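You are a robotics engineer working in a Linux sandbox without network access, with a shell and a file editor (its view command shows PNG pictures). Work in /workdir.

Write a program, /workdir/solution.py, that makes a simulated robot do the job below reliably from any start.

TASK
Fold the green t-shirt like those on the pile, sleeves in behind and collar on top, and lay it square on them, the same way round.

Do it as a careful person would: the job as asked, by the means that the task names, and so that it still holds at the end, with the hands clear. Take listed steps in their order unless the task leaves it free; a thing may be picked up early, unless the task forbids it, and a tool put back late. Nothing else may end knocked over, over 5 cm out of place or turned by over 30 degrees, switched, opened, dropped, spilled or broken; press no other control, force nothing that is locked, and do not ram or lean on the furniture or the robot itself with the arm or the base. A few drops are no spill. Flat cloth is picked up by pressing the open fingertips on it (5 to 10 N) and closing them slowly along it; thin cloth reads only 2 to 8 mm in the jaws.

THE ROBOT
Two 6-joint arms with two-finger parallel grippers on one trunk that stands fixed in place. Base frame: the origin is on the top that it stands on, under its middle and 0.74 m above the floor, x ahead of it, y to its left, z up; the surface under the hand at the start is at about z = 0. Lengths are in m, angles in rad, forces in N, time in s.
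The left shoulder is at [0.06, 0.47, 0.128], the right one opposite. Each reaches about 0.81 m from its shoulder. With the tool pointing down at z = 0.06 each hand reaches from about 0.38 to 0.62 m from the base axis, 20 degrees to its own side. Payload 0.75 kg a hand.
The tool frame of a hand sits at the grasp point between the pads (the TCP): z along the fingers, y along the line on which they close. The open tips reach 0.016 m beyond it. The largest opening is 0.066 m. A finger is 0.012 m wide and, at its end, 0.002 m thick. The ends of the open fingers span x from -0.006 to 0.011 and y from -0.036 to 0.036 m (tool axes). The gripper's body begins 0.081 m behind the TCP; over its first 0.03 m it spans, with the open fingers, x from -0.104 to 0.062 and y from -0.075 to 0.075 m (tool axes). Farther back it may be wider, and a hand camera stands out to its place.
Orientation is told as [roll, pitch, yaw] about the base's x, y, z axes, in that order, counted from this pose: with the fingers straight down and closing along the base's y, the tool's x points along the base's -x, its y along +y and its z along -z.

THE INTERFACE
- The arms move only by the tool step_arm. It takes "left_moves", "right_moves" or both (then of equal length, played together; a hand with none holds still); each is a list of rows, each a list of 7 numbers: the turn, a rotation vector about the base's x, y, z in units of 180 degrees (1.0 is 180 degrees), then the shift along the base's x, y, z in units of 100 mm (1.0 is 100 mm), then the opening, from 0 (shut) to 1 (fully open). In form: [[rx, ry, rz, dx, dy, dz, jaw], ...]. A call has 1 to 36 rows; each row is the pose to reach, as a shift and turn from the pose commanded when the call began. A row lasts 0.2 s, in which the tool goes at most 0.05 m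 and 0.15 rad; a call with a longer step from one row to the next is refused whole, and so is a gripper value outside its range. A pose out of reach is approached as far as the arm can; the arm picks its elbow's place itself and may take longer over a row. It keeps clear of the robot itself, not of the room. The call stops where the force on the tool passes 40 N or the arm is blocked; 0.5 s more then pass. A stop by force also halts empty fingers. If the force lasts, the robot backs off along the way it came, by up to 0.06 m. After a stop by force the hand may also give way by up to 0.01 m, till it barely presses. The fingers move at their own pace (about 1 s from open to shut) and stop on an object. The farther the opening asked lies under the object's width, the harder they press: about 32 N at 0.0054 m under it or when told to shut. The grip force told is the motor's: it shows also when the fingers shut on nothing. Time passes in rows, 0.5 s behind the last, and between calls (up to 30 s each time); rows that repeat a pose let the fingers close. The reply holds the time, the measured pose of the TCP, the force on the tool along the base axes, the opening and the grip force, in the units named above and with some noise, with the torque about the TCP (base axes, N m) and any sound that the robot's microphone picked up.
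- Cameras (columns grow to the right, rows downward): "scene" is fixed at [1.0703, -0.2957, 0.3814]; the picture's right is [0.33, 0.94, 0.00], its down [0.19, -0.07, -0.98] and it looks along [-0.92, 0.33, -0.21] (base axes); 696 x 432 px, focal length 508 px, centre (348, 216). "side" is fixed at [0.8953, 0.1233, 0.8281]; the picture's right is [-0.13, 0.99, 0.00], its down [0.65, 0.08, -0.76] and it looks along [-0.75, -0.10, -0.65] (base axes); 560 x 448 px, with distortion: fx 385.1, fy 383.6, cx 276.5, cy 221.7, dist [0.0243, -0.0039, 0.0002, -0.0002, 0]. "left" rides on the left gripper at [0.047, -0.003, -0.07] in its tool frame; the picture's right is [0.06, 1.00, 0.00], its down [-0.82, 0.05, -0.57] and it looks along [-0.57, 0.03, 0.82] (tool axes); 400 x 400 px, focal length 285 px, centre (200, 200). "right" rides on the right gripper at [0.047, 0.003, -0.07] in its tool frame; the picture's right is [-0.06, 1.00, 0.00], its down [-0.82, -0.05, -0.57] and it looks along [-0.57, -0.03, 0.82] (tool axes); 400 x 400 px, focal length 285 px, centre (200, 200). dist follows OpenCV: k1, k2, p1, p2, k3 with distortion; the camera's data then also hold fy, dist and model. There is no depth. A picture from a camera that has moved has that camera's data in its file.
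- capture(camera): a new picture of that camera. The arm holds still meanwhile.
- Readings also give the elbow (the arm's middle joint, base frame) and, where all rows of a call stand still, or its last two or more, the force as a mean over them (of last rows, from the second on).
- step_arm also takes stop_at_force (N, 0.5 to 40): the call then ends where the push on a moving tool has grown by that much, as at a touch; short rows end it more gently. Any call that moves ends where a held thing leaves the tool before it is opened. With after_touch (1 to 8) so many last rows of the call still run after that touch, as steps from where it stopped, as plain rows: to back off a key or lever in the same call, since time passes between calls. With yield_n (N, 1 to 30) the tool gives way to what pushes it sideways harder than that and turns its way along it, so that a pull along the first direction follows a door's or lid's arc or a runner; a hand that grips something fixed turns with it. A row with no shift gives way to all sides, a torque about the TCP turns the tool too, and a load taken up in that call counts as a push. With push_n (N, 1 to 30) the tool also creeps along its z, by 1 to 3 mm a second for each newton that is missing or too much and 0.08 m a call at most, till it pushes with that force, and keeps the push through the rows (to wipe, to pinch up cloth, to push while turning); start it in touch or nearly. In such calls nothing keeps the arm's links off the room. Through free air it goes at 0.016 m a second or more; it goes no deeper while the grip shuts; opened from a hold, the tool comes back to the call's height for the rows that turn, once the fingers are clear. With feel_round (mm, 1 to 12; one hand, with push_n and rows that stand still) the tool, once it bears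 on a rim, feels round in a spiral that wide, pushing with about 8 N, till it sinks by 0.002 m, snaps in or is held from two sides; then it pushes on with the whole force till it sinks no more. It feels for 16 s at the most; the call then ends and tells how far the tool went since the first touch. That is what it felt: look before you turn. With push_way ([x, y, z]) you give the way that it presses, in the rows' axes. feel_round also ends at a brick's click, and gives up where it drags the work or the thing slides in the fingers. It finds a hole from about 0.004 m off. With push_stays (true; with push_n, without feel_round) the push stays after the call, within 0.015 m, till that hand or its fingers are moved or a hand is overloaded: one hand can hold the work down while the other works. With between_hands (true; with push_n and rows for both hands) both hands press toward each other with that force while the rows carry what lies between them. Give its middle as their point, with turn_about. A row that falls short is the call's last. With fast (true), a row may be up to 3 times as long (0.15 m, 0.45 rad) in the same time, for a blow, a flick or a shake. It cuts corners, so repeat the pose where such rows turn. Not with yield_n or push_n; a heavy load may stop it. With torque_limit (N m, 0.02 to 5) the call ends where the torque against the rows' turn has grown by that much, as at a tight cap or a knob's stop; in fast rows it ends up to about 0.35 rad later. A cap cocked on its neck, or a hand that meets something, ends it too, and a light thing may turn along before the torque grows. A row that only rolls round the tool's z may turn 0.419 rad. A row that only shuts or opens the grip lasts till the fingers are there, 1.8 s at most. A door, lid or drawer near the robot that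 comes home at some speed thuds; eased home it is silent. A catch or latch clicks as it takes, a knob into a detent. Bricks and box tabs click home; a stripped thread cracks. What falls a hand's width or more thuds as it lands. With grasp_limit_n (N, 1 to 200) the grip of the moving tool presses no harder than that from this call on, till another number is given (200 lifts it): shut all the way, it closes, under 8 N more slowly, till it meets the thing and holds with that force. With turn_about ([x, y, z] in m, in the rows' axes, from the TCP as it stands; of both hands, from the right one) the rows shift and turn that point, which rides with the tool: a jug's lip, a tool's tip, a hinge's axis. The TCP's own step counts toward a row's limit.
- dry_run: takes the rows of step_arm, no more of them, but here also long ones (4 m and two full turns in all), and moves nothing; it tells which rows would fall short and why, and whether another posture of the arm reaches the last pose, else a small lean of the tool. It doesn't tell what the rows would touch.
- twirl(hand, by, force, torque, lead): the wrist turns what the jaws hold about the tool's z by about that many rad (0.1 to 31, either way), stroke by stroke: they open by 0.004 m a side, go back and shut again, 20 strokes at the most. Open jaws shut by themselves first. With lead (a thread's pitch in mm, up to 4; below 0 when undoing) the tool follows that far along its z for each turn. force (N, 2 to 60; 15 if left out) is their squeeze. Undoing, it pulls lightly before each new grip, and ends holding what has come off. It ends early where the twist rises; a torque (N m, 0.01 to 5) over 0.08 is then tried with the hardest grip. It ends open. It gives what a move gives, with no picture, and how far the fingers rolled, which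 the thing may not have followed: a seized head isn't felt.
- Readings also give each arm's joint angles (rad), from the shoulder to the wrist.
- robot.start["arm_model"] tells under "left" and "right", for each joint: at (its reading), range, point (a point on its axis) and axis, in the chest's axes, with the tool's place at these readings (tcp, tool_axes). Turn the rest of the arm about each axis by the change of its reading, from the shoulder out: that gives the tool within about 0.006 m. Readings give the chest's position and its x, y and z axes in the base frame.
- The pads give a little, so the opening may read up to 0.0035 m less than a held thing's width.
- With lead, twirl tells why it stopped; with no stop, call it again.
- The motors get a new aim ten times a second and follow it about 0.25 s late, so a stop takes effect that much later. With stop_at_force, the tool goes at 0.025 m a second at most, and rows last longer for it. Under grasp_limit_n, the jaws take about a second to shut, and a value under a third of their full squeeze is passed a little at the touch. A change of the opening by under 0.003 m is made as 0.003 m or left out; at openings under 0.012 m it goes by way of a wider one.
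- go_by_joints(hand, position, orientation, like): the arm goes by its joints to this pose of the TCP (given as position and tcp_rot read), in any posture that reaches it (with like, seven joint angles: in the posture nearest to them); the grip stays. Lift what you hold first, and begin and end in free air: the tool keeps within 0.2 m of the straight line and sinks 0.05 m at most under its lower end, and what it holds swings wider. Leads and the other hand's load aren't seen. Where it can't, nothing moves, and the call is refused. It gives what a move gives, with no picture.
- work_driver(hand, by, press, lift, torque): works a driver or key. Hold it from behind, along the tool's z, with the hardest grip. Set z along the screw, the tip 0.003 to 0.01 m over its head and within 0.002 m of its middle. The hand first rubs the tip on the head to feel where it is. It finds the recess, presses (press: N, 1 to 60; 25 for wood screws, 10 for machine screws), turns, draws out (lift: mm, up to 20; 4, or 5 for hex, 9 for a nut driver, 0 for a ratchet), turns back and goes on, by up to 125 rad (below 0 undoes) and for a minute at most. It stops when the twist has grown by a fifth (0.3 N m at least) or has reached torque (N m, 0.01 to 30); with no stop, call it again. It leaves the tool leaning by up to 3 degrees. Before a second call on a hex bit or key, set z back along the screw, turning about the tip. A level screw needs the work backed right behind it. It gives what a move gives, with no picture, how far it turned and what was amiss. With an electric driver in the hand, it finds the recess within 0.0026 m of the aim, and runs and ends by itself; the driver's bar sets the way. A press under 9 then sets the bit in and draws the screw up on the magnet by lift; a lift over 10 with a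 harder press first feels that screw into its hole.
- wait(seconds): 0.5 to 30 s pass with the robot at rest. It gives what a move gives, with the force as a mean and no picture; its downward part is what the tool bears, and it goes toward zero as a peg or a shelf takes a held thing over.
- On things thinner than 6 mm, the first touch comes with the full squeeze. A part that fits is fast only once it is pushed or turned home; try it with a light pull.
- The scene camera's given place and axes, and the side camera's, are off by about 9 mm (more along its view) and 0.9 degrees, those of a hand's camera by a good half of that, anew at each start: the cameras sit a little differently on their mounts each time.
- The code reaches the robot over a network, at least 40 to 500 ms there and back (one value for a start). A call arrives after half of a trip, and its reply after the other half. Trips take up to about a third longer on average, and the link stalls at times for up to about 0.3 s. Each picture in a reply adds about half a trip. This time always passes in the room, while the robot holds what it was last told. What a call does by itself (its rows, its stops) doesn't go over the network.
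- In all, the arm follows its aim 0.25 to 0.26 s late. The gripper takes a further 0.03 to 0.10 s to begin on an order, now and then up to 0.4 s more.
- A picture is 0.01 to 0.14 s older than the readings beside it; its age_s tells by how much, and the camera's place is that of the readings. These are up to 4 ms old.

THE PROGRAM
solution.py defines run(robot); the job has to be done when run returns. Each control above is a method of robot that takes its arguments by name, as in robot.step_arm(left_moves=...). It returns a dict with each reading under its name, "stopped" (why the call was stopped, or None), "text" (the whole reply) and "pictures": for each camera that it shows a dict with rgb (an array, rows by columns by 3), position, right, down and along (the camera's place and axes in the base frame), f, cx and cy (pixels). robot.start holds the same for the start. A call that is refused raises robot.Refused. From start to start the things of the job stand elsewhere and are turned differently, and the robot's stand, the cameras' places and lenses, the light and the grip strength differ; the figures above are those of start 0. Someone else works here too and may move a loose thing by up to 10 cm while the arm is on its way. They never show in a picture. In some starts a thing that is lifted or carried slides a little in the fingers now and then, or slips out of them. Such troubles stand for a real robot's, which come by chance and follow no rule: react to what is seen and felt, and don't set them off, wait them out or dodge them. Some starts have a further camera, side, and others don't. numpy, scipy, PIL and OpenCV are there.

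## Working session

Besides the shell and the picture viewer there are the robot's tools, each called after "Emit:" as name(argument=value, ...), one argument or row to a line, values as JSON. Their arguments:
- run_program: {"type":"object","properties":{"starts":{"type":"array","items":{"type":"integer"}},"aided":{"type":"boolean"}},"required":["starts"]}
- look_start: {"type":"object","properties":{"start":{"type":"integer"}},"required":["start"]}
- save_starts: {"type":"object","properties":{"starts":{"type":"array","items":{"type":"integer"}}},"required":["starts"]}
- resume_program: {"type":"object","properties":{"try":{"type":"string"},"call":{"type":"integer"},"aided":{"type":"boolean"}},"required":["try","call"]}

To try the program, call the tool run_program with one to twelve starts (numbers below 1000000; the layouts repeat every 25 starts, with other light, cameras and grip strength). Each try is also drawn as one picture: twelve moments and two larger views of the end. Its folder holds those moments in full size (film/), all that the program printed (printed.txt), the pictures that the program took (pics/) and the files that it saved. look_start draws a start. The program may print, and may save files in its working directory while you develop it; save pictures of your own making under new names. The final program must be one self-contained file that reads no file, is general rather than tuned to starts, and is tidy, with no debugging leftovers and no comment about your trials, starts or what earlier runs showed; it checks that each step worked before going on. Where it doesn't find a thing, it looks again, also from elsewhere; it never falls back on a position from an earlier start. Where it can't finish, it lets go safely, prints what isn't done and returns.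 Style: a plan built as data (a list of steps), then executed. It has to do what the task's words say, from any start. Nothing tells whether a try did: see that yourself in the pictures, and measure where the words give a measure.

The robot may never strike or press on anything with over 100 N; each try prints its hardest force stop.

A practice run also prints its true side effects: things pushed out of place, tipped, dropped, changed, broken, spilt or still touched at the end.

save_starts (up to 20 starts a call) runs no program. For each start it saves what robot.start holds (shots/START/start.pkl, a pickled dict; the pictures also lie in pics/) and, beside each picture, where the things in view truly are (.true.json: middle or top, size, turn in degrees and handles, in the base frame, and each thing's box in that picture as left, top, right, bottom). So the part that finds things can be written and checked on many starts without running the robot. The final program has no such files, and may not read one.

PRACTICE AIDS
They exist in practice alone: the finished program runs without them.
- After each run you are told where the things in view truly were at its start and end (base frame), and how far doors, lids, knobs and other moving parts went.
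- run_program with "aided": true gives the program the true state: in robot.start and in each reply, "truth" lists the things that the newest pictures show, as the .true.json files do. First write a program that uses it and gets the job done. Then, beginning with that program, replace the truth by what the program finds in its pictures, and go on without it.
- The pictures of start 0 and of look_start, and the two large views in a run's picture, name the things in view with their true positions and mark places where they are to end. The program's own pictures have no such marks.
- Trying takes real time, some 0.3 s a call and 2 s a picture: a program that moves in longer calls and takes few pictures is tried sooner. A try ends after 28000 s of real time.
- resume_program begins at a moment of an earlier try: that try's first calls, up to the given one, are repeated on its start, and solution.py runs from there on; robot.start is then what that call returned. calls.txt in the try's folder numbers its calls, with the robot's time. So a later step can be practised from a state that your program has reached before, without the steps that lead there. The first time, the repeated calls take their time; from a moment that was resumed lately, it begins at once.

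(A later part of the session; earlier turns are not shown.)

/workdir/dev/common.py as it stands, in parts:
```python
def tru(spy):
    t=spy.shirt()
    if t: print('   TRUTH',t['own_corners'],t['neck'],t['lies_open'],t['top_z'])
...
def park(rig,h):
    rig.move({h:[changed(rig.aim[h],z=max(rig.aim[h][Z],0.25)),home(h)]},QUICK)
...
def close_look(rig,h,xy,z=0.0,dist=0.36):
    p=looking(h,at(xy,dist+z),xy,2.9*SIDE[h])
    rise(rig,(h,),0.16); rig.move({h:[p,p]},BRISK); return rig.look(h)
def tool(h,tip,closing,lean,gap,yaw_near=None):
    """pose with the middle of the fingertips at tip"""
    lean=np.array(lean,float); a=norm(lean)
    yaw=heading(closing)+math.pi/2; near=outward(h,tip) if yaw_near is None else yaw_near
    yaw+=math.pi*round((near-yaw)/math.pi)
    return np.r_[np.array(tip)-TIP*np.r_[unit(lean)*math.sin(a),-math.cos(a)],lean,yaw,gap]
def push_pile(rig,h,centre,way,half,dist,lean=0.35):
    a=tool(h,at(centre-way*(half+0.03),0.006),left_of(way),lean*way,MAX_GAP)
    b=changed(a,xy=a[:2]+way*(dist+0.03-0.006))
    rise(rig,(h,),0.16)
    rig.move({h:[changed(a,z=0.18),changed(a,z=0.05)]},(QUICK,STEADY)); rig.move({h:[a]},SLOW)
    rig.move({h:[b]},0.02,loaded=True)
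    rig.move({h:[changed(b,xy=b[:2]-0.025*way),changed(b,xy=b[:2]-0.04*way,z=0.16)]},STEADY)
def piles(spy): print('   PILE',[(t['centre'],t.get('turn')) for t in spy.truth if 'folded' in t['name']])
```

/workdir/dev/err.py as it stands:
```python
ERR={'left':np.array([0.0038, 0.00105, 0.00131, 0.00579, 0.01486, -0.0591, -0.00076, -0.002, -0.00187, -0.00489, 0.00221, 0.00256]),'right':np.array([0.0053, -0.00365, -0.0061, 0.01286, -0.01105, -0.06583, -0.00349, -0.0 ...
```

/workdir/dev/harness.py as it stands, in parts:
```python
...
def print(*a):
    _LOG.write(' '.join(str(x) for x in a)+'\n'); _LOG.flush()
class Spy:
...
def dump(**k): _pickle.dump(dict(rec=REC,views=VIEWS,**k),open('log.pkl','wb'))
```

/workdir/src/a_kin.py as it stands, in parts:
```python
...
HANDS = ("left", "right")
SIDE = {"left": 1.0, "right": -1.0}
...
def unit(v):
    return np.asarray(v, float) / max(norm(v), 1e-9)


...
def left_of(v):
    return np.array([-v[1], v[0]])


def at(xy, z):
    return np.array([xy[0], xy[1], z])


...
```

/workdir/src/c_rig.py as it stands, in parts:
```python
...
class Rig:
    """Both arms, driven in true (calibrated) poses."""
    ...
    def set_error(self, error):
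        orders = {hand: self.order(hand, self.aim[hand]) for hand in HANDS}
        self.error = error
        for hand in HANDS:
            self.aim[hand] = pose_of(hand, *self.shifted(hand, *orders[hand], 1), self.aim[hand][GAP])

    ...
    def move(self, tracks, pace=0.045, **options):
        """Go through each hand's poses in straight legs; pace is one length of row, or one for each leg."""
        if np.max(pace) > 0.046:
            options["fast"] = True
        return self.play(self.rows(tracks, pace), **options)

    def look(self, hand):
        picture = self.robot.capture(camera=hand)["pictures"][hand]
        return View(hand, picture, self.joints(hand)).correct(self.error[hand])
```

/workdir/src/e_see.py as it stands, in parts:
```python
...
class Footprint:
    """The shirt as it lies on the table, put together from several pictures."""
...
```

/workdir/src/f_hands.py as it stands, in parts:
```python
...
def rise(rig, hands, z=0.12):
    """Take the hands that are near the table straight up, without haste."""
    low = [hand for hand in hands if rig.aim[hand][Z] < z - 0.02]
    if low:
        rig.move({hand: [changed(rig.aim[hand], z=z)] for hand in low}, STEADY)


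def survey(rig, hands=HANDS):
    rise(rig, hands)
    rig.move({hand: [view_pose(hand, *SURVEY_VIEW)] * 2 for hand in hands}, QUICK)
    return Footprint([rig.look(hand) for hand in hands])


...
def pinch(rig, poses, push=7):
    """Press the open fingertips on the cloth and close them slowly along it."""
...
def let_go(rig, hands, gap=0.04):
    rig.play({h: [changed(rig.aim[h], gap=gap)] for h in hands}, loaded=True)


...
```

```bash
cd /workdir; cat dev/common.py dev/harness.py dev/e6.py dev/r2.py dev/mk.sh dev/err.py
```

```text
def tru(spy):
    t=spy.shirt()
    if t: print('   TRUTH',t['own_corners'],t['neck'],t['lies_open'],t['top_z'])
def best_pinch(xy,closing,gap,hands=HANDS,**k):
    o=[(*pinch_pose(h,xy,closing,gap,**k),h) for h in hands]
    c,p,h=min(o,key=lambda a:a[0]+0.3*norm(xy-SHOULDER[a[2]][:2])); print('pinch',h,xy,c); return h,p
def best_pair(spots,gap,**k):
    o=[]
    for order in (spots,spots[::-1]):
        r={h:pinch_pose(h,xy,d,gap,**k) for h,(xy,d) in zip(HANDS,order)}
        line=order[0][0]-order[1][0]
        o.append((sum(c for c,_ in r.values())+abs(wrap(heading(line)-math.pi/2))+(math.inf if line[1]<-0.05 or norm(line)<0.22 else 0),{h:p for h,(c,p) in r.items()}))
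    c,p=min(o,key=lambda a:a[0]); print('pair',c,spots)
    return p if c<math.inf else None
def park(rig,h):
    rig.move({h:[changed(rig.aim[h],z=max(rig.aim[h][Z],0.25)),home(h)]},QUICK)
def hoist_drag(rig,h,zend):
    s=SIDE[h]; a=rig.aim[h]; yaw=a[YAW]
    S=np.array([0.19,-0.04*s]); E=np.array([0.52,0.2*s])
    top=upright(at(S,0.58),yaw); dip=upright(at(S,0.36),yaw)
    r=rig.move({h:[changed(a,z=0.15),top,dip,top,dip,top,top,upright(at(S+0.4*(E-S),0.5),yaw),upright(at(E,zend),yaw)]},(STEADY,BRISK,QUICK,QUICK,QUICK,QUICK,STEADY,STEADY,STEADY))
    return unit(E-S)
class Pair:
    def __init__(s,rig,y0):
        s.rig=rig; s.y0=y0
        a={h:rig.where(h) for h in HANDS}
        rot=wrap(math.pi/2-heading(a['left'][:2]-a['right'][:2])); s.w=norm(a['left'][:2]-a['right'][:2])
        s.yaw={}
        for h in HANDS:
            out=outward(h,np.array([0.35,0.25*SIDE[h]]))
            s.yaw[h]=float(np.clip(a[h][YAW]+rot,out-2.1,out+2.1))
    def go(s,P,pace,lift=False,**k):
        return s.rig.move({h:([changed(s.rig.aim[h],z=max(s.rig.aim[h][Z],0.08))] if lift else [])+[upright((x,s.y0+SIDE[h]*s.w/2,z),s.yaw[h]) for x,z in P] for h in HANDS},pace,**k)
    def pull(s): return (s.rig.reading['right_force'][1]-s.rig.reading['left_force'][1])/2
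    def width(s): return norm(s.rig.where('left')[:3]-s.rig.where('right')[:3])
def spread(rig,spy,y0):
    P=Pair(rig,y0); P.w=min(P.w,0.42)
    if P.go([(0.38,0.5)],(STEADY,BRISK),lift=True): return
    while P.w<0.54 and P.pull()<4.5:
        P.w+=0.025
        if P.go([(0.38,0.5)],STEADY,loaded=True): return
        print('pull',P.w,P.pull(),P.width(),[rig.gap(h) for h in HANDS])
    P.w=P.width()-0.005
    P.go([(0.5,0.52),(0.38,0.42),(0.5,0.52),(0.38,0.42),(0.62,0.44),(0.62,0.44),(0.46,0.3),(0.32,0.16),(0.22,0.035)],(QUICK,)*4+(BRISK,)*2+(0.045,)*3,loaded=True)
def lay_by_hem(rig,spy,y0,away):
    P=Pair(rig,y0); P.w=0.275
    path=[(0.0,0.48),(0.0,0.48),(0.0,0.48),(0.2,0.34),(0.36,0.18),(0.46,0.03)]
    path=[(0.13+x if away else 0.62-x,z) for x,z in path]
    mid=(rig.aim['left'][0]+rig.aim['right'][0])/2
    if P.go([(np.clip(mid,0.25,0.45),0.47)]+path[:3],(STEADY,BRISK,0.045,0.045,0.045),lift=True): return
    print('pull',P.pull(),P.width()); spy.capture(camera='scene'); tru(spy)
    P.go(path[3:],STEADY,loaded=True)
def drop(rig):
    hs=[h for h in HANDS if rig.gap(h)<0.02]
    if hs: let_go(rig,hs)
def unfold(rig,spy,y0):
    last=None; flat=None; hemlays=0
    for rnd in range(9):
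        f=survey(rig); tru(spy); corners,out,misfit=f.hem()
        length=np.ptp(f.outline@out); bee=f.print.sum()*f.grid.cell**2
        print('ROUND',rnd,'area',f.area,'misfit',misfit,'len',length,'bee',bee,'last',last)
        if misfit<0.11:
            if length>0.39 and bee<0.0005 and hemlays>0: return f
            if hemlays>=3: return None
            ins=[unit(-out-s*left_of(out)) for s in (1,-1)]
            poses=best_pair([(c+0.016*d,d) for c,d in zip(corners,ins)],0.04)
            if poses:
                if pinch(rig,poses):
                    away=(out[0]<0)==(bee>0.0005 or hemlays==0 and FLIP); print('HEMLAY away',away)
                    lay_by_hem(rig,spy,y0,away); hemlays+=1
                drop(rig); last='hem'; continue
        if last=='spread':
            p3,d3=f.tip(lambda o:o[:,0])
            side=np.sign(f.centre[1]-p3[1]+0*y0)
            p,d=f.tip(lambda q:np.linalg.norm(q-p3,axis=1))
            poses=best_pair([(p3+0.018*d3,d3),(p+0.018*d,d)],0.045)
            if poses:
                if pinch(rig,poses): spread(rig,spy,y0)
                drop(rig); continue
        p,d=f.tip(lambda o:np.linalg.norm(o-f.centre,axis=1)-3*np.maximum(0,0.17-o[:,0]))
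        h,pose=best_pinch(p+0.02*d,d,0.05)
        park(rig,other(h))
        if not pinch(rig,{h:pose}): drop(rig); continue
        for k in range(3):
            o=other(h); u=hoist_drag(rig,h,0.18); tru(spy)
            rig.move({o:[looking(o,np.array([0.33,0.1*SIDE[o],0.45]),np.array([0.34,-0.04*SIDE[o]]),0.0)]*2},QUICK)
            f=Footprint([rig.look(o)])
            p,d=f.tip(lambda q:-q@u)
            c,pose=pinch_pose(o,p+0.018*d,d,0.045)
            if pose is not None and (k>0 or rnd>0) and norm(p-rig.aim[h][:2])>0.22:
                if pinch(rig,{o:pose}): spread(rig,spy,y0); last='spread'
                break
            let_go(rig,(h,))
            h,pose=best_pinch(p+0.018*d,d,0.045); park(rig,other(h))
            if not pinch(rig,{h:pose}): break
        drop(rig)
def arc(rig,goals,height,pace=0.03):
    tr={}
    for h,g in goals.items():
        a=rig.aim[h]; tr[h]=[]
        for t,k in ((0.12,0.45),(0.35,0.92),(0.55,1.0),(0.8,0.65),(1.0,0.0)):
            p=a+(g-a)*t; p[Z]+=k*height; p[GAP]=0; tr[h].append(p)
    return rig.move(tr,pace,loaded=True)
def frame(f):
    corners,out,misfit=f.hem(); up=-out; o=(corners[0]+corners[1])/2
    return o,up,left_of(up)
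def fold(rig,spy,f):
    o,up,ac=frame(f); U=(f.outline-o)@up; V=(f.outline-o)@ac
    print('frame',o,up,'L',U.max(),'V',V.min(),V.max())
    W=0.093
    for s in (1,-1):
        h='left' if s*ac[1]>0 else 'right'; park(rig,other(h))
        vm=(s*V).max(); end=f.outline[s*V>vm-0.03].mean(0) if vm>0.19 else o+up*(U.max()-0.08)+s*ac*0.15
        p,d=f.tip(lambda q:-np.linalg.norm(q-end,axis=1))
        c=f.hem()[0][0 if s<0 else 1]
        for xy,d,gap,zz in ((p+0.015*d,d,0.045,0.012),(c+0.02*up-0.012*s*ac,s*ac,0.04,0.008)):
            _,pose=best_pinch(xy,d,gap,(h,))
            if pose is None: print('no reach'); continue
            print(pinch(rig,{h:pose}))
            r=s*(xy-o)@ac-W
            goal=changed(rig.aim[h],xy=xy-2*r*s*ac,z=rig.aim[h][Z]+zz)
            arc(rig,{h:goal},0.7*r+0.01); let_go(rig,(h,),0.03)
            rig.move({h:[changed(rig.aim[h],z=0.12)]},BRISK)
        f2=survey(rig); tru(spy)
    U=(f2.outline-o)@up; V=(f2.outline-o)@ac; mid=(V.max()+V.min())/2; print('strip',V.min(),V.max(),U.min(),U.max())
    poses={}; tops={}
    for s in (1,-1):
        h='left' if s*ac[1]>0 else 'right'; v=mid+s*0.068
        tops[h]=U[np.abs(V-v)<0.01].max()
        poses[h]=best_pinch(o+v*ac+(tops[h]-0.016)*up,up,0.05,(h,),least=0.55)[1]
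    print(pinch(rig,poses))
    goals={h:changed(rig.aim[h],xy=rig.aim[h][:2]-(tops[h]-0.035)*up,z=rig.aim[h][Z]+0.015) for h in HANDS}
    arc(rig,goals,0.17,0.04); let_go(rig,HANDS,0.035)
    f3=survey(rig); tru(spy)
    return f3
def close_look(rig,h,xy,z=0.0,dist=0.36):
    p=looking(h,at(xy,dist+z),xy,2.9*SIDE[h])
    rise(rig,(h,),0.16); rig.move({h:[p,p]},BRISK); return rig.look(h)
def tool(h,tip,closing,lean,gap,yaw_near=None):
    """pose with the middle of the fingertips at tip"""
    lean=np.array(lean,float); a=norm(lean)
    yaw=heading(closing)+math.pi/2; near=outward(h,tip) if yaw_near is None else yaw_near
    yaw+=math.pi*round((near-yaw)/math.pi)
    return np.r_[np.array(tip)-TIP*np.r_[unit(lean)*math.sin(a),-math.cos(a)],lean,yaw,gap]
def push_pile(rig,h,centre,way,half,dist,lean=0.35):
    a=tool(h,at(centre-way*(half+0.03),0.006),left_of(way),lean*way,MAX_GAP)
    b=changed(a,xy=a[:2]+way*(dist+0.03-0.006))
    rise(rig,(h,),0.16)
    rig.move({h:[changed(a,z=0.18),changed(a,z=0.05)]},(QUICK,STEADY)); rig.move({h:[a]},SLOW)
    rig.move({h:[b]},0.02,loaded=True)
    rig.move({h:[changed(b,xy=b[:2]-0.025*way),changed(b,xy=b[:2]-0.04*way,z=0.16)]},STEADY)
def piles(spy): print('   PILE',[(t['centre'],t.get('turn')) for t in spy.truth if 'folded' in t['name']])

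import time as _time, pickle as _pickle, builtins as _b
np.set_printoptions(precision=3,suppress=True,linewidth=220)
_LOG=open('log.txt','w'); _W0=_time.time(); REC=[]
def print(*a):
    _LOG.write(' '.join(str(x) for x in a)+'\n'); _LOG.flush()
class Spy:
    def __init__(s,robot):
        s._r=robot; s.start=robot.start; s.Refused=robot.Refused; s.n=0; s.rig=None; s.truth=robot.start.get('truth')
    def __getattr__(s,name):
        def call(**k):
            res=getattr(s._r,name)(**k); s.n+=1
            if res.get('truth'): s.truth=res['truth']
            e={a:b for a,b in res.items() if a not in('text','pictures')}; e.update(call=name,n=s.n,args={a:b for a,b in k.items() if 'moves' not in a}); REC.append(e)
            if name!='capture':
                hs=[h for h in HANDS if h+'_moves' in k]
                print(f"  #{s.n} [{_time.time()-_W0:.0f}s t={res.get('t')}] {name} rows={len(k[hs[0]+'_moves']) if hs else ''} {e['args']} stop={res.get('stopped')}",*[f"| {h[0]} {res[h+'_position']} F{res[h+'_force']} gap {res[h+'_finger_gap']}" for h in hs])
                extra=[l for l in res.get('text','').split('\n') if l and not l.startswith(('t:','left','right','chest'))]
                if extra: print('      TEXT',extra)
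            return res
        return call
    def shirt(s):
        t=[x for x in (s.truth or []) if 'green' in x['name']]
        return t[0] if t else None
VIEWS=[]
_look=Rig.look
def _spy_look(self,hand):
    v=_look(self,hand); VIEWS.append(dict(n=self.robot.n,hand=hand,joints=v.joints,rgb=v.rgb,focal=v.focal,centre=v.centre,mount=v.mount,mount_axes=v.mount_axes,error=self.error[hand].copy(),truth=self.robot.truth)); return v
Rig.look=_spy_look
_play=Rig.play
def _spy_play(self,rows,loaded=False,**o):
    r=_play(self,rows,loaded,**o)
    if r: print('      ENDED',r,self.reading.get(r))
    REC[-1]['aim']={h:rows[h][-1] for h in rows}; REC[-1]['where']={h:self.where(h) for h in HANDS}
    print('       off(mm)',*[f"{h[0]} {((self.where(h)-rows[h][-1])[:3]*1000).round(0)} aim {rows[h][-1]}" for h in rows])
    return r
Rig.play=_spy_play
def dump(**k): _pickle.dump(dict(rec=REC,views=VIEWS,**k),open('log.pkl','wb'))
FLIP=True
def run(robot):
    global FLIP
    spy=Spy(robot); rig=Rig(spy); err=None
    FLIP=int(robot.start['right_position'][0]*1e4)%3>0
    try:
        views=tour(rig)
        err,n=calibrate(views); print(n,err); rig.set_error(err)
        pile=[t for v in VIEWS for t in (v['truth'] or []) if 'folded' in t['name']]
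        pc=pile[0]['centre'] if pile else (0,0); print('pile',pc)
        y0=0.03*np.sign(pc[1]) if pc[0]>0.5 else 0.0
        f=unfold(rig,spy,y0)
        if f: fold(rig,spy,f)
    finally: dump(error=err)
def run(robot):
    spy=Spy(robot); rig=Rig(spy); rig.set_error(ERR)
    try:
        f=Footprint([rig.look(h) for h in HANDS])
        up=np.array([1.0,0]); ac=left_of(up); U=f.outline@up; V=f.outline@ac
        mid=(V.max()+V.min())/2; u0=np.percentile(U,8); L=U.max(); print(u0,L,V.min(),V.max())
        poses={h:best_pinch((mid+SIDE[h]*0.068)*ac+(u0+0.018)*up,up,0.05,(h,),least=0.55)[1] for h in HANDS}
        print(pinch(rig,poses))
        uf=L-0.229-0.007; r=uf-(u0+0.018)
        arc(rig,{h:changed(rig.aim[h],xy=rig.aim[h][:2]+2*r*up,z=rig.aim[h][Z]+0.015) for h in HANDS},0.8*r,0.04); let_go(rig,HANDS,0.035)
        rise(rig,HANDS); park(rig,'right')
        C=np.array([0.307,0.483]); way=np.array([0,-1.0])
        push_pile(rig,'left',C,way,0.0945,0.25); spy.capture(camera='scene'); piles(spy)
        C2=np.array([t['centre'][:2] for t in spy.truth if 'folded' in t['name']][0])
        print(spy.truth); f=survey(rig); tru(spy)
        U=f.outline@up; V=f.outline@ac; u0=np.percentile(U,8); print(u0,U.max(),V.min(),V.max())
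        near=np.abs(U-u0-0.025)<0.008; vs={'left':V[near].max(),'right':V[near].min()}
        poses={h:tool(h,at((vs[h]-SIDE[h]*0.014)*ac+(u0+0.016)*up,0.005),ac,-SIDE[h]*0.25*ac,0.05) for h in HANDS}
        print(pinch(rig,poses)); a={h:rig.aim[h].copy() for h in HANDS}
        w=a['left'][1]-a['right'][1]+0.008; ym=(a['left'][1]+a['right'][1])/2
        def P(x,y,z): return {h:changed(a[h],xy=(x,y+SIDE[h]*w/2),z=z) for h in HANDS}
        def go(L,pace): rig.move({h:[p[h] for p in L] for h in HANDS},pace,loaded=True)
        x=a['left'][0]
        go([P(x+0.02,ym,0.1),P(x+0.08,ym,0.22),P(x+0.1,ym,0.31)],0.03); spy.capture(camera='scene')
        e=C2[0]-0.1145; top=0.042+TIP; y=C2[1]
        go([P(e-0.03,y,top+0.24),P(e-0.03,y,top+0.24)],0.03); spy.capture(camera='scene')
        go([P(e+0.07,y,top+0.19),P(e+0.15,y,top+0.115)],0.02); spy.capture(camera='scene')
        go([P(e+0.2,y,top+0.06),P(e+0.213,y,top+0.008)],0.02); spy.capture(camera='scene')
        let_go(rig,HANDS,0.035); rise(rig,HANDS,0.17); park(rig,'right')
        close_look(rig,'left',C2,0.05); tru(spy); piles(spy)
        push_pile(rig,'left',C2,-way,0.0945,0.483-C2[1])
        close_look(rig,'left',C,0.05); spy.capture(camera='scene'); tru(spy); piles(spy)
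    finally: dump(error=ERR,skip=0)
#!/bin/bash
cd /workdir && cat src/[a-f]_*.py dev/harness.py "$@" > solution.py && python -c "import ast;ast.parse(open('solution.py').read())" && python -m pyflakes solution.py 2>/dev/null | grep -v "unused\|redefin" ; date
ERR={'left':np.array([0.0038, 0.00105, 0.00131, 0.00579, 0.01486, -0.0591, -0.00076, -0.002, -0.00187, -0.00489, 0.00221, 0.00256]),'right':np.array([0.0053, -0.00365, -0.0061, 0.01286, -0.01105, -0.06583, -0.00349, -0.00226, -0.00105, 0.00216, -0.00318, -0.00672])}
```

```bash
cd /workdir; ls runs/011_start1 runs/011_start1/film runs/011_start1/pics | head -80; cat dev/lib.py dev/pics.py dev/surv2.py dev/res.py; cat runs/011_start1/printed.txt | head -20
```

```text
runs/011_start1:
calls.txt
film
film.png
log.pkl
log.txt
pics
printed.txt
solution.py

runs/011_start1/film:
00_224s.png
01_239s.png
02_252s.png
03_258s.png
04_273s.png
05_273s.png
06_277s.png
07_280s.png
08_282s.png
09_300s.png
10_310s.png
11_310s.png

runs/011_start1/pics:
152_left.json
152_left.png
153_right.json
153_right.png
168_scene.json
168_scene.png
170_left.json
170_left.png
171_right.json
171_right.png
177_scene.json
177_scene.png
179_scene.json
179_scene.png
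181_scene.json
181_scene.png
183_scene.json
183_scene.png
188_left.json
188_left.png
195_left.json
195_left.png
196_scene.json
196_scene.png
import pickle,glob,sys,json,re,os
for f in sorted(glob.glob('/workdir/src/[a-y]_*.py')): exec(open(f).read())
sys.path.insert(0,'/workdir/dev'); from mont import mont
np.set_printoptions(precision=3,suppress=True,linewidth=220)
def mkview(d,err=None):
    v=View.__new__(View); v.hand=d['hand']; v.joints=d['joints']; v.rgb=d['rgb']; v.focal=d['focal']; v.centre=d['centre']; v.mount=d['mount']; v.mount_axes=d['mount_axes']; v.truth=d['truth']; v.n=d['n']
    v.clear=np.full(v.rgb.shape[:2],255,np.uint8)
    for o in FINGER_OUTLINES: cv2.fillPoly(v.clear,[np.int32(np.array(o)*v.clear.shape[::-1])],0)
    return v.correct(d['error'] if err is None else err[v.hand])
def load(r): return pickle.load(open(f'{r}/log.pkl','rb'))
def runs(n): return sorted(glob.glob(f'/workdir/runs/{n:03d}_*'),key=lambda r:int(re.findall(r'start(\d+)',r)[0]))
def stno(r): return int(re.findall(r'start(\d+)',r)[0])
PILES={0:(0.307,0.483,91),1:(0.307,0.483,91),2:(0.293,-0.383,-89),3:(0.307,0.483,91),4:(0.407,0.483,91),5:(0.407,0.483,91),6:(0.559,0.407,46),7:(0.343,-0.433,-89),9:(0.559,0.407,46),11:(0.407,0.483,91),13:(0.549,-0.417,-44),15:(0.549,-0.417,-44),22:(0.549,-0.417,-44),24:(0.559,0.407,46)}
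def rect(x,y,a,w=0.189,l=0.229):
    return np.array([[-w,-l],[w,-l],[w,l],[-w,l]])/2@rot_z(math.radians(a))[:2,:2].T+[x,y]
def ortho(V,G=None,z=0.005,truth=True,flip=True):
    G=G or Grid((0.0,-0.42),(0.76,0.42),0.0015)
    acc=np.zeros(G.shape+(3,)); w=np.zeros(G.shape)
    for v in V:
        c,s=G.warp(v,z); d=cv2.distanceTransform(np.uint8(s),cv2.DIST_L2,3).clip(0,60)**4
        d=d*np.where(c.max(-1)<25,0.01,1)
        acc+=c*d[...,None]; w+=d
    im=(acc/np.maximum(w,1e-9)[...,None]).astype(np.uint8)[...,::-1].copy()
    t=[x for x in (V[-1].truth or []) if 'green' in x['name']]
    if t and truth:
        for k,p in enumerate(t[0]['own_corners']+[t[0]['neck']]):
            cv2.circle(im,np.int32(G.pixels(p[:2])),4,[(255,0,0),(255,128,0),(0,0,255),(255,0,255),(0,255,255)][k],-1)
    return im,G
def show(im): return cv2.rotate(im[::-1],cv2.ROTATE_90_COUNTERCLOCKWISE).copy()  # x up, y left
exec(open('/workdir/dev/lib.py').read())
r=sys.argv[1]; skip=int(sys.argv[2]); size=int(sys.argv[3]); crop=eval(sys.argv[4]) if len(sys.argv)>4 else None
fs=[f for f in sorted(glob.glob(f'/workdir/runs/{r}/pics/*.png')) if not os.path.basename(f).startswith('000')][skip:]
ims=[]
for f in fs:
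    im=cv2.imread(f)
    if 'scene' in f and crop: im=im[crop[0]:crop[1],crop[2]:crop[3]]
    ims.append(im)
mont(ims,'/workdir/tmp/a.jpg',size,1600//size)
exec(open('/workdir/dev/lib.py').read())
# ortho pictures of all two-camera surveys after the tour; args: run size first starts...
n=int(sys.argv[1]); size=int(sys.argv[2]); first=int(sys.argv[3]); only=[int(a) for a in sys.argv[4:]]
rows=[]
for r in runs(n):
    if only and stno(r) not in only: continue
    d=load(r); V=[mkview(v) for v in d['views'][d.get('skip',28):]]
    groups=[]
    for v in V:
        if groups and v.n-groups[-1][-1].n<=1: groups[-1].append(v)
        else: groups.append([v])
    groups=[g for g in groups if len(g)==2]
    for g in groups[first:]:
        im,G=ortho(g,Grid((0.04,-0.33),(0.70,0.33),0.0015)); im=show(im); cv2.putText(im,f'{stno(r)}:{g[0].n}',(5,30),0,1.1,(0,0,255),2); rows.append(im)
mont(rows,'/workdir/tmp/a.jpg',size,1620//size)
# prints a header that gives a resumed program the calibration of an earlier try
import sys,pickle,numpy as np
d=pickle.load(open(f'/workdir/runs/{sys.argv[1]}/log.pkl','rb'))
open('/workdir/dev/err.py','w').write('ERR={'+','.join(f'{h!r}:np.array({np.round(e,5).tolist()})' for h,e in d['error'].items())+'}\n')
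```

View /workdir/start0/pics/000_side.png

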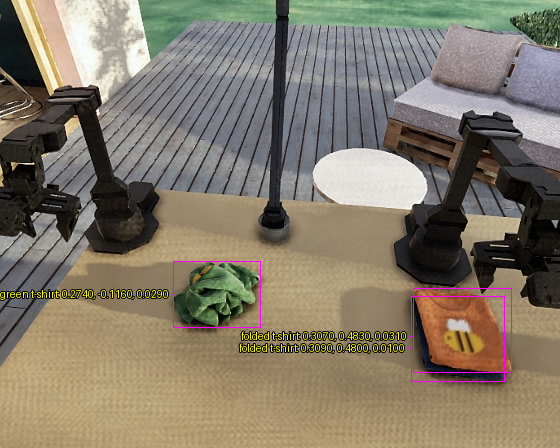

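```bash
cd /workdir; python dev/pics.py 011_start1 0 400 "(120,432,150,600)"; grep -v "off(mm)" runs/011_start1/log.txt | cut -c1-260 | tail -50
```

```text
0.14600000000000002 0.5319999999999999 -0.09399999999999997 0.10599999999999998
pinch left [0.164 0.074] 0.385
pinch right [ 0.164 -0.062] 0.385
  #3 [13s t=231.2] step_arm rows=11 {'fast': True} stop=None | l [0.1642, 0.08, 0.0513] F[1.0, -1.0, 1.6] gap 0.05 | r [0.1642, -0.0803, 0.0442] F[1.0, 0.9, 1.8] gap 0.0517
  #4 [21s t=232.2] step_arm rows=2 {} stop=None | l [0.1642, 0.0783, 0.0268] F[-0.5, 1.5, 8.1] gap 0.0499 | r [0.1641, -0.0751, 0.0202] F[-0.7, -1.7, 8.5] gap 0.0515
  #5 [74s t=238.7] step_arm rows=5 {'push_n': 7} stop=None | l [0.1681, 0.078, 0.0264] F[1.1, 2.2, 10.7] gap 0.0061 | r [0.168, -0.0747, 0.0202] F[0.3, -1.9, 10.0] gap 0.0076
True
  #6 [97s t=241.8] step_arm rows=12 {} stop=None | l [0.422, 0.0794, 0.0331] F[-2.9, 2.1, 4.9] gap 0.0059 | r [0.418, -0.076, 0.028] F[-3.1, -2.4, 5.7] gap 0.007
  #7 [107s t=243.1] step_arm rows=1 {} stop=None | l [0.426, 0.0815, 0.0316] F[-1.9, 1.5, 2.0] gap 0.0349 | r [0.4226, -0.0787, 0.0269] F[-0.7, -1.7, 2.6] gap 0.0349
  #8 [115s t=244.3] step_arm rows=3 {} stop=None | l [0.4255, 0.0816, 0.0968] F[0.4, -0.4, -1.8] gap 0.0349 | r [0.4225, -0.0791, 0.0866] F[0.1, 0.4, -1.8] gap 0.0351
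  #9 [121s t=246.6] step_arm rows=8 {'fast': True} stop=None | r [0.3322, -0.442, 0.2793] F[2.1, -0.2, 1.8] gap 0.0655
  #10 [122s t=247.7] step_arm rows=2 {} stop=None | l [0.4272, 0.0793, 0.1474] F[0.7, -0.7, -0.6] gap 0.0349
  #11 [125s t=251.2] step_arm rows=14 {'fast': True} stop=None | l [0.3093, 0.6119, 0.0628] F[0.1, -0.1, 0.6] gap 0.0661
  #12 [126s t=252.5] step_arm rows=3 {} stop=None | l [0.3101, 0.6134, 0.0271] F[-0.6, 0.2, 1.3] gap 0.0661
  #13 [131s t=255.9] step_arm rows=14 {} stop=None | l [0.3055, 0.3394, 0.0247] F[-2.4, 1.9, 0.7] gap 0.0661
  #14 [132s t=257.6] step_arm rows=5 {} stop=None | l [0.308, 0.3785, 0.1595] F[0.1, -0.8, -1.4] gap 0.0661
   PILE [([0.304, 0.235, 0.031], None), ([0.303, 0.233, 0.01], None)]
[{'name': 'green t-shirt', 'centre': [0.398, -0.003, 0.013], 'corners': [[0.535, 0.077, 0.002], [0.313, 0.098, 0.009], [0.312, -0.099, 0.021], [0.493, -0.102, 0.004]], 'top_z': 0.055, 'own_corners': [[0.435, -0.036, 0.03], [0.432, 0.055, 0.019], [0.394, -0.024
  #16 [139s t=262.1] step_arm rows=18 {'fast': True} stop=None | l [0.345, 0.1584, 0.4902] F[-2.2, 2.3, -4.8] gap 0.0661 | r [0.3466, -0.1655, 0.484] F[-2.6, -3.0, -4.7] gap 0.0655
   TRUTH [[0.435, -0.036, 0.03], [0.432, 0.055, 0.019], [0.394, -0.024, 0.015], [0.432, -0.032, 0.019]] [0.523, 0.024, 0.002] 0.29 0.055
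0.304 0.5299999999999999 -0.09599999999999997 0.10200000000000009
  #19 [143s t=266.4] step_arm rows=15 {'fast': True} stop=None | l [0.321, 0.0863, 0.0562] F[0.2, -0.3, 0.3] gap 0.05 | r [0.3198, -0.0963, 0.0507] F[0.4, -0.5, 1.3] gap 0.0491
  #20 [146s t=267.6] step_arm rows=2 {} stop=None | l [0.3196, 0.087, 0.0286] F[0.5, 0.7, 2.2] gap 0.05 | r [0.3183, -0.0936, 0.0235] F[0.6, 0.3, 2.0] gap 0.0493
  #21 [161s t=269.9] step_arm rows=5 {'push_n': 7} stop=None | l [0.3151, 0.0803, 0.0233] F[-0.8, -2.0, 6.3] gap 0.0068 | r [0.3141, -0.0854, 0.0208] F[-0.3, 4.1, 8.5] gap 0.0065
True
  #22 [185s t=272.9] step_arm rows=12 {} stop=None | l [0.4124, 0.079, 0.3044] F[-4.6, 1.3, -3.5] gap 0.0052 | r [0.4156, -0.0853, 0.2952] F[-4.9, -0.9, -4.7] gap 0.0059
  #24 [207s t=276.5] step_arm rows=13 {} stop=None | l [0.1653, 0.3173, 0.2984] F[0.6, -6.8, 1.2] gap 0.0054 | r [0.1643, 0.1442, 0.2802] F[-0.9, -0.7, -3.1] gap 0.0059
  #26 [225s t=279.9] step_arm rows=12 {} stop=None | l [0.3403, 0.316, 0.1717] F[-1.5, -3.7, -0.3] gap 0.0052 | r [0.3354, 0.145, 0.1541] F[-2.9, -2.5, -0.7] gap 0.0058
  #28 [239s t=282.2] step_arm rows=7 {} stop=None | l [0.407, 0.3131, 0.0709] F[-1.3, -2.3, 8.2] gap 0.0052 | r [0.3959, 0.1473, 0.0635] F[-4.7, -4.1, 7.8] gap 0.0059
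  #30 [294s t=288.1] step_arm rows=1 {} stop=None | l [0.4093, 0.3214, 0.0671] F[0.0, 0.1, 3.1] gap 0.0353 | r [0.4038, 0.1416, 0.0539] F[0.0, 1.7, 3.7] gap 0.0351
  #31 [304s t=289.4] step_arm rows=3 {} stop=None | l [0.407, 0.3225, 0.1583] F[1.0, 0.5, -2.5] gap 0.0353 | r [0.4075, 0.1409, 0.1279] F[0.1, 1.7, -2.3] gap 0.0349
  #32 [306s t=291.5] step_arm rows=6 {'fast': True} stop=None | r [0.3367, -0.4444, 0.2812] F[2.9, 0.2, 1.4] gap 0.0661
  #33 [310s t=296.6] step_arm rows=22 {'fast': True} stop=None | l [0.3097, 0.2298, 0.3228] F[-0.7, -0.8, -1.7] gap 0.0646
   TRUTH [[0.363, 0.093, 0.01], [0.351, 0.336, 0.012], [0.358, 0.234, 0.043], [0.328, 0.176, 0.047]] [0.237, 0.267, 0.043] 0.39 0.07
   PILE [([0.304, 0.235, 0.031], None), ([0.303, 0.233, 0.01], None)]
  #35 [315s t=300.1] step_arm rows=13 {'fast': True} stop=None | l [0.3058, 0.1027, 0.0548] F[0.7, -0.3, 1.3] gap 0.0646
  #36 [326s t=301.4] step_arm rows=3 {} stop=None | l [0.3038, 0.103, 0.025] F[1.5, -0.4, 2.1] gap 0.0646
  #37 [368s t=304.8] step_arm rows=14 {} stop=None | l [0.303, 0.3716, 0.0195] F[2.0, -3.6, -1.8] gap 0.0646
  #38 [380s t=306.5] step_arm rows=5 {} stop=None | l [0.3072, 0.335, 0.1553] F[0.8, -0.1, -2.8] gap 0.0646
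  #39 [384s t=309.4] step_arm rows=11 {'fast': True} stop=None | l [0.3114, 0.4784, 0.3266] F[0.6, -1.1, -1.6] gap 0.0646
   TRUTH [[0.361, 0.335, 0.01], [0.371, 0.582, 0.011], [0.37, 0.479, 0.042], [0.336, 0.425, 0.047]] [0.249, 0.525, 0.043] 0.4 0.068
   PILE [([0.316, 0.485, 0.031], None), ([0.317, 0.483, 0.01], None)]
```

View /workdir/tmp/a.jpg

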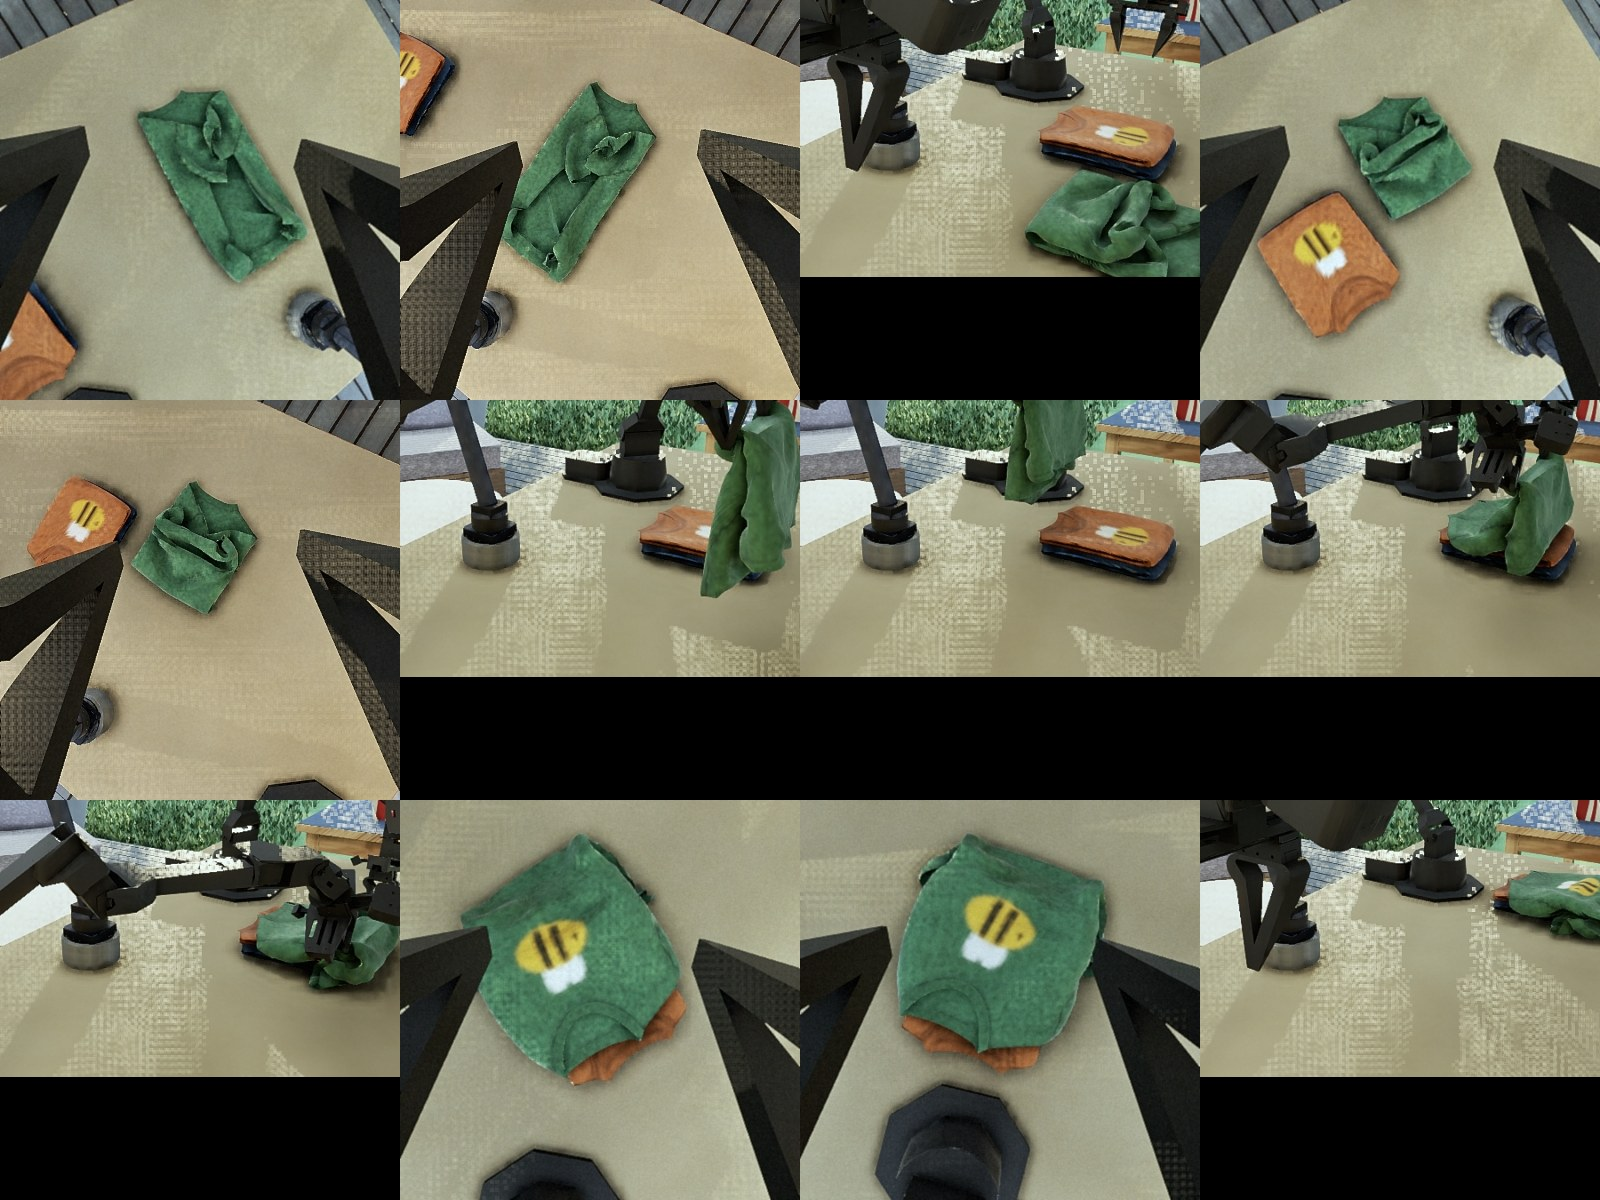

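```bash
cd /workdir; cat > dev/r3.py <<'EOF'
import os,re
NO=int(re.findall(r'(\d+)_start',os.getcwd())[0]) if '_start' in os.getcwd() else 0
def corner(f,d): return f.outline[np.argmax(f.outline@d)]
def run(robot):
    spy=Spy(robot); rig=Rig(spy); rig.set_error(ERR); print(os.getcwd(),_time.ctime())
    try:
        f=Footprint([rig.look(h) for h in HANDS])
        up=np.array([1.0,0]); ac=left_of(up)
        sh={h:corner(f,up+1.5*SIDE[h]*ac) for h in HANDS}; he={h:corner(f,-up+SIDE[h]*ac) for h in HANDS}; print(sh,he)
        park(rig,'right'); C=np.array([0.307,0.483]); way=np.array([0,-1.0])
        push_pile(rig,'left',C,way,0.0945,0.26); spy.capture(camera='scene'); piles(spy)
        C2=np.array([t['centre'][:2] for t in spy.truth if 'folded' in t['name']][0])
        def T(h,xy,z,lx,gap=0.0,ly=0.25): return tool(h,at(xy,z),ac,lx*up-SIDE[h]*ly*ac,gap,0.0)
        def go(L,pace): return rig.move({h:[p[h] for p in L] for h in HANDS},pace,loaded=True)
        S={h:sh[h]-0.012*up-SIDE[h]*0.012*ac for h in HANDS}; H={h:he[h]+0.014*up-SIDE[h]*0.012*ac for h in HANDS}
        A,B,la,lb=(S,H,0.05,0.6) if NO%2==0 else (H,S,0.6,0.05)
        print(pinch(rig,{h:T(h,A[h],0.004,la,0.042) for h in HANDS}))
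        r=abs(A['left'][0]-B['left'][0])/2
        go([{h:T(h,A[h]+t*(B[h]-A[h]),0.012+k*0.88*r,la+t*(lb-la)) for h in HANDS} for t,k in ((0.1,0.4),(0.3,0.85),(0.5,1.0))],0.035); spy.capture(camera='scene')
        go([{h:T(h,A[h]+t*(B[h]-A[h]),0.012+k*0.88*r,la+t*(lb-la)) for h in HANDS} for t,k in ((0.75,0.72),(0.93,0.3),(1.0,0.0))],0.03)
        let_go(rig,HANDS,0.035)
        f=survey(rig); tru(spy); spy.capture(camera='scene')
        B2={h:B[h]+0.008*unit(A[h]-B[h]) for h in HANDS}
        print(pinch(rig,{h:T(h,B2[h],0.004,lb,0.05) for h in HANDS}))
        w=B2['left'][1]-B2['right'][1]; ym=(B2['left'][1]+B2['right'][1])/2; x=B2['left'][0]; s=np.sign(A['left'][0]-x)
        def P(x,y,z,lx): return {h:T(h,(x,y+SIDE[h]*w/2),z,lx) for h in HANDS}
        go([P(x+s*0.02,ym,0.08,lb),P(x+s*0.08,ym,0.19,0.3),P(x+s*0.12,ym,0.28,0.3)],0.03); spy.capture(camera='scene')
        e=C2[0]+0.1145; top=0.042; y=C2[1]; R=r+0.005
        go([P(e+0.01,y,top+R+0.04,0.3),P(e+0.01,y,top+R+0.04,0.3)],0.03); spy.capture(camera='scene')
        go([P(e,y,top+R-0.01,0.3),P(e-0.07,y,top+R*0.8,0.4),P(e-0.13,y,top+R*0.55,0.5)],0.02); spy.capture(camera='scene')
        go([P(e-0.18,y,top+R*0.25,0.6),P(e-0.195,y,top+0.012,0.6)],0.02); spy.capture(camera='scene')
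        let_go(rig,HANDS,0.035); rise(rig,HANDS,0.17); park(rig,'right')
        close_look(rig,'left',C2,0.05); tru(spy); piles(spy); spy.capture(camera='scene')
    finally: print(_time.ctime()); dump(error=ERR,skip=0)
EOF
dev/mk.sh dev/common.py dev/err.py dev/r3.py
```

```text
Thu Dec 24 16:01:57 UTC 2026
```

Emit:
resume_program(
  try="008_start1",
  call=122,
  aided=true,
)

```text
start 1: the program ran to its end; ended at 301 s after 37 calls; force stops 0; side effects: shirt pile was pushed out of place; picture: runs/012_start1/film.png
truly, at the start (base frame, m): green t-shirt middle [0.286, -0.086, 0.029], its own corners (two of the hem, then the upper outer ends) [[0.332, -0.066, 0.001], [0.284, -0.074, 0.001], [0.219, -0.019, 0.002], [0.325, -0.181, 0.005]], the middle of its top edge [0.24, -0.118, 0.002], 22% lying open
truly, at the end (base frame, m): green t-shirt middle [0.32, 0.212, 0.052], its own corners (two of the hem, then the upper outer ends) [[0.404, 0.103, 0.004], [0.361, 0.162, 0.05], [0.33, 0.279, 0.043], [0.232, 0.172, 0.043]], the middle of its top edge [0.241, 0.273, 0.063], 35% lying open; folded t-shirt middle [0.306, 0.227, 0.031], turned 91.0 degrees; folded t-shirt middle [0.306, 0.224, 0.01], turned 91.0 degrees
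```

Emit:
resume_program(
  try="008_start1",
  call=122,
  aided=true,
)

```text
start 1: the program ran to its end; ended at 298 s after 37 calls; force stops 0; side effects: shirt pile was pushed out of place; picture: runs/013_start1/film.png
truly, at the start (base frame, m): green t-shirt middle [0.286, -0.086, 0.029], its own corners (two of the hem, then the upper outer ends) [[0.332, -0.066, 0.001], [0.284, -0.074, 0.001], [0.219, -0.019, 0.002], [0.325, -0.181, 0.005]], the middle of its top edge [0.24, -0.118, 0.002], 22% lying open
truly, at the end (base frame, m): green t-shirt middle [0.279, 0.24, 0.057], its own corners (two of the hem, then the upper outer ends) [[0.244, 0.133, 0.077], [0.253, 0.272, 0.091], [0.322, 0.223, 0.08], [0.441, 0.198, 0.002]], the middle of its top edge [0.277, 0.361, 0.037], 35% lying open; folded t-shirt middle [0.306, 0.227, 0.031], turned 91.0 degrees; folded t-shirt middle [0.306, 0.224, 0.01], turned 91.0 degrees
```

```bash
cd /workdir; for r in 012 013; do head -1 runs/${r}_start1/log.txt; tail -1 runs/${r}_start1/log.txt; done; grep -v "off(mm)" runs/012_start1/log.txt | cut -c1-220 | tail -42;  python dev/pics.py 012_start1 0 400 "(120,432,150,600)"; cp tmp/a.jpg tmp/b.jpg; python dev/pics.py 013_start1 0 400 "(120,432,150,600)"
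```

```text
/workdir/runs/012_start1 Thu Dec 24 16:02:29 2026
Thu Dec 24 16:08:47 2026
/workdir/runs/013_start1 Thu Dec 24 16:09:36 2026
Thu Dec 24 16:13:52 2026
/workdir/runs/012_start1 Thu Dec 24 16:02:29 2026
{'left': array([0.528, 0.082]), 'right': array([ 0.494, -0.09 ])} {'left': array([0.148, 0.088]), 'right': array([ 0.15 , -0.086])}
  #3 [11s t=231.7] step_arm rows=14 {'fast': True} stop=None | r [0.3282, -0.4446, 0.2808] F[0.9, 0.0, 1.4] gap 0.0661
  #4 [17s t=236.6] step_arm rows=21 {'fast': True} stop=None | l [0.3082, 0.6135, 0.057] F[-0.4, 0.0, 2.5] gap 0.0661
  #5 [19s t=238.1] step_arm rows=3 {} stop=None | l [0.3102, 0.6145, 0.0232] F[0.3, 0.3, 0.8] gap 0.0661
  #6 [28s t=241.7] step_arm rows=15 {} stop=None | l [0.3049, 0.3308, 0.0213] F[-2.2, 2.3, 1.4] gap 0.0661
  #7 [31s t=243.4] step_arm rows=5 {} stop=None | l [0.3067, 0.3668, 0.1553] F[1.1, -0.5, -1.4] gap 0.0661
   PILE [([0.306, 0.227, 0.031], None), ([0.306, 0.224, 0.01], None)]
  #9 [34s t=246.2] step_arm rows=8 {'fast': True} stop=None | l [0.5148, 0.0718, 0.0511] F[-0.1, -1.1, 1.6] gap 0.0418 | r [0.4779, -0.0927, 0.0457] F[-0.2, 0.6, 1.6] gap 0.0416
  #10 [37s t=247.5] step_arm rows=2 {} stop=None | l [0.5176, 0.0713, 0.0247] F[0.8, -1.1, 1.6] gap 0.0418 | r [0.4793, -0.0903, 0.0203] F[-1.1, -0.7, 9.6] gap 0.0418
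  #11 [60s t=250.6] step_arm rows=5 {'push_n': 7} stop=None | l [0.5202, 0.0697, 0.0191] F[-4.2, 4.7, 7.6] gap 0.0032 | r [0.4814, -0.0884, 0.0191] F[-2.4, -2.2, 8.4] gap 0.0041
True
  #12 [76s t=253.1] step_arm rows=9 {} stop=None | l [0.332, 0.0654, 0.168] F[2.7, -4.2, 0.4] gap 0.0032 | r [0.3209, -0.0846, 0.1598] F[1.4, 4.8, 0.3] gap 0.0041
  #14 [101s t=256.0] step_arm rows=10 {} stop=None | l [0.1537, 0.0718, 0.031] F[0.3, 2.3, 14.3] gap 0.0032 | r [0.1687, -0.0779, 0.0309] F[1.4, -3.6, 17.7] gap 0.0041
  #15 [127s t=258.3] step_arm rows=1 {} stop=None | l [0.1491, 0.0683, 0.0322] F[1.5, -2.5, 14.9] gap 0.0337 | r [0.1695, -0.0772, 0.033] F[0.4, -0.5, 1.7] gap 0.0351
  #16 [138s t=259.6] step_arm rows=3 {} stop=None | l [0.1476, 0.0746, 0.1034] F[-1.2, -0.3, -1.5] gap 0.0353 | r [0.1623, -0.0848, 0.1006] F[0.0, -0.1, -2.1] gap 0.0353
  #17 [144s t=262.9] step_arm rows=13 {'fast': True} stop=None | l [0.3422, 0.1535, 0.4887] F[-1.8, 2.0, -4.2] gap 0.0661 | r [0.3472, -0.1615, 0.4796] F[-1.9, -2.1, -4.9] gap 0.0661
   TRUTH [[0.173, -0.022, 0.008], [0.165, 0.077, 0.009], [0.222, -0.031, 0.019], [0.16, -0.036, 0.016]] [0.184, 0.042, 0.033] 0.23 0.071
  #21 [151s t=267.4] step_arm rows=15 {'fast': True} stop=None | l [0.1543, 0.0762, 0.0525] F[-0.4, 0.8, 1.7] gap 0.0493 | r [0.1661, -0.0823, 0.0501] F[0.3, 0.6, 1.6] gap 0.0493
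  #22 [156s t=268.4] step_arm rows=2 {} stop=None | l [0.1565, 0.0731, 0.0311] F[-1.6, 2.6, 15.6] gap 0.0491 | r [0.1672, -0.0792, 0.0276] F[-1.4, -1.2, 8.6] gap 0.0493
  #23 [207s t=274.9] step_arm rows=5 {'push_n': 7} stop=None | l [0.155, 0.0741, 0.0299] F[-0.9, 1.6, 9.2] gap 0.0061 | r [0.165, -0.0748, 0.0305] F[0.2, 3.8, 10.4] gap 0.0068
True
  #24 [239s t=278.0] step_arm rows=12 {} stop=None | l [0.2819, 0.0778, 0.2853] F[-1.8, 1.5, -1.2] gap 0.0043 | r [0.2849, -0.0858, 0.2795] F[-2.0, -1.0, -2.3] gap 0.0065
  #26 [266s t=280.9] step_arm rows=10 {} stop=None | l [0.4271, 0.3049, 0.2723] F[-2.5, -0.4, -2.8] gap 0.0043 | r [0.4272, 0.141, 0.2527] F[-3.7, -6.1, -2.0] gap 0.0061
  #28 [295s t=284.0] step_arm rows=11 {} stop=None | l [0.2846, 0.3037, 0.1507] F[2.2, -3.1, 0.6] gap 0.0043 | r [0.2849, 0.1398, 0.1375] F[-1.6, -6.1, -0.3] gap 0.0061
  #30 [333s t=286.2] step_arm rows=6 {} stop=None | l [0.2159, 0.3025, 0.0662] F[1.5, -1.1, 4.4] gap 0.0043 | r [0.225, 0.1403, 0.0653] F[0.1, 4.5, 12.6] gap 0.0061
  #32 [367s t=292.2] step_arm rows=1 {} stop=None | l [0.2149, 0.3039, 0.0645] F[0.1, -0.2, 1.3] gap 0.0353 | r [0.2245, 0.1384, 0.0619] F[-0.1, -4.5, 8.9] gap 0.0349
  #33 [374s t=293.6] step_arm rows=3 {} stop=None | l [0.2158, 0.3079, 0.1606] F[0.9, -0.9, -1.0] gap 0.0355 | r [0.2239, 0.1395, 0.1331] F[-0.3, 0.0, -1.8] gap 0.0351
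  #34 [379s t=295.8] step_arm rows=6 {'fast': True} stop=None | r [0.3264, -0.4475, 0.2781] F[-2.0, -0.7, -2.1] gap 0.0661
  #35 [382s t=300.5] step_arm rows=20 {'fast': True} stop=None | l [0.3054, 0.2222, 0.3218] F[-2.7, 0.6, -1.3] gap 0.0644
   TRUTH [[0.404, 0.103, 0.004], [0.361, 0.162, 0.05], [0.33, 0.279, 0.043], [0.232, 0.172, 0.043]] [0.241, 0.273, 0.063] 0.35 0.097
   PILE [([0.306, 0.227, 0.031], None), ([0.306, 0.224, 0.01], None)]
Thu Dec 24 16:08:47 2026
```

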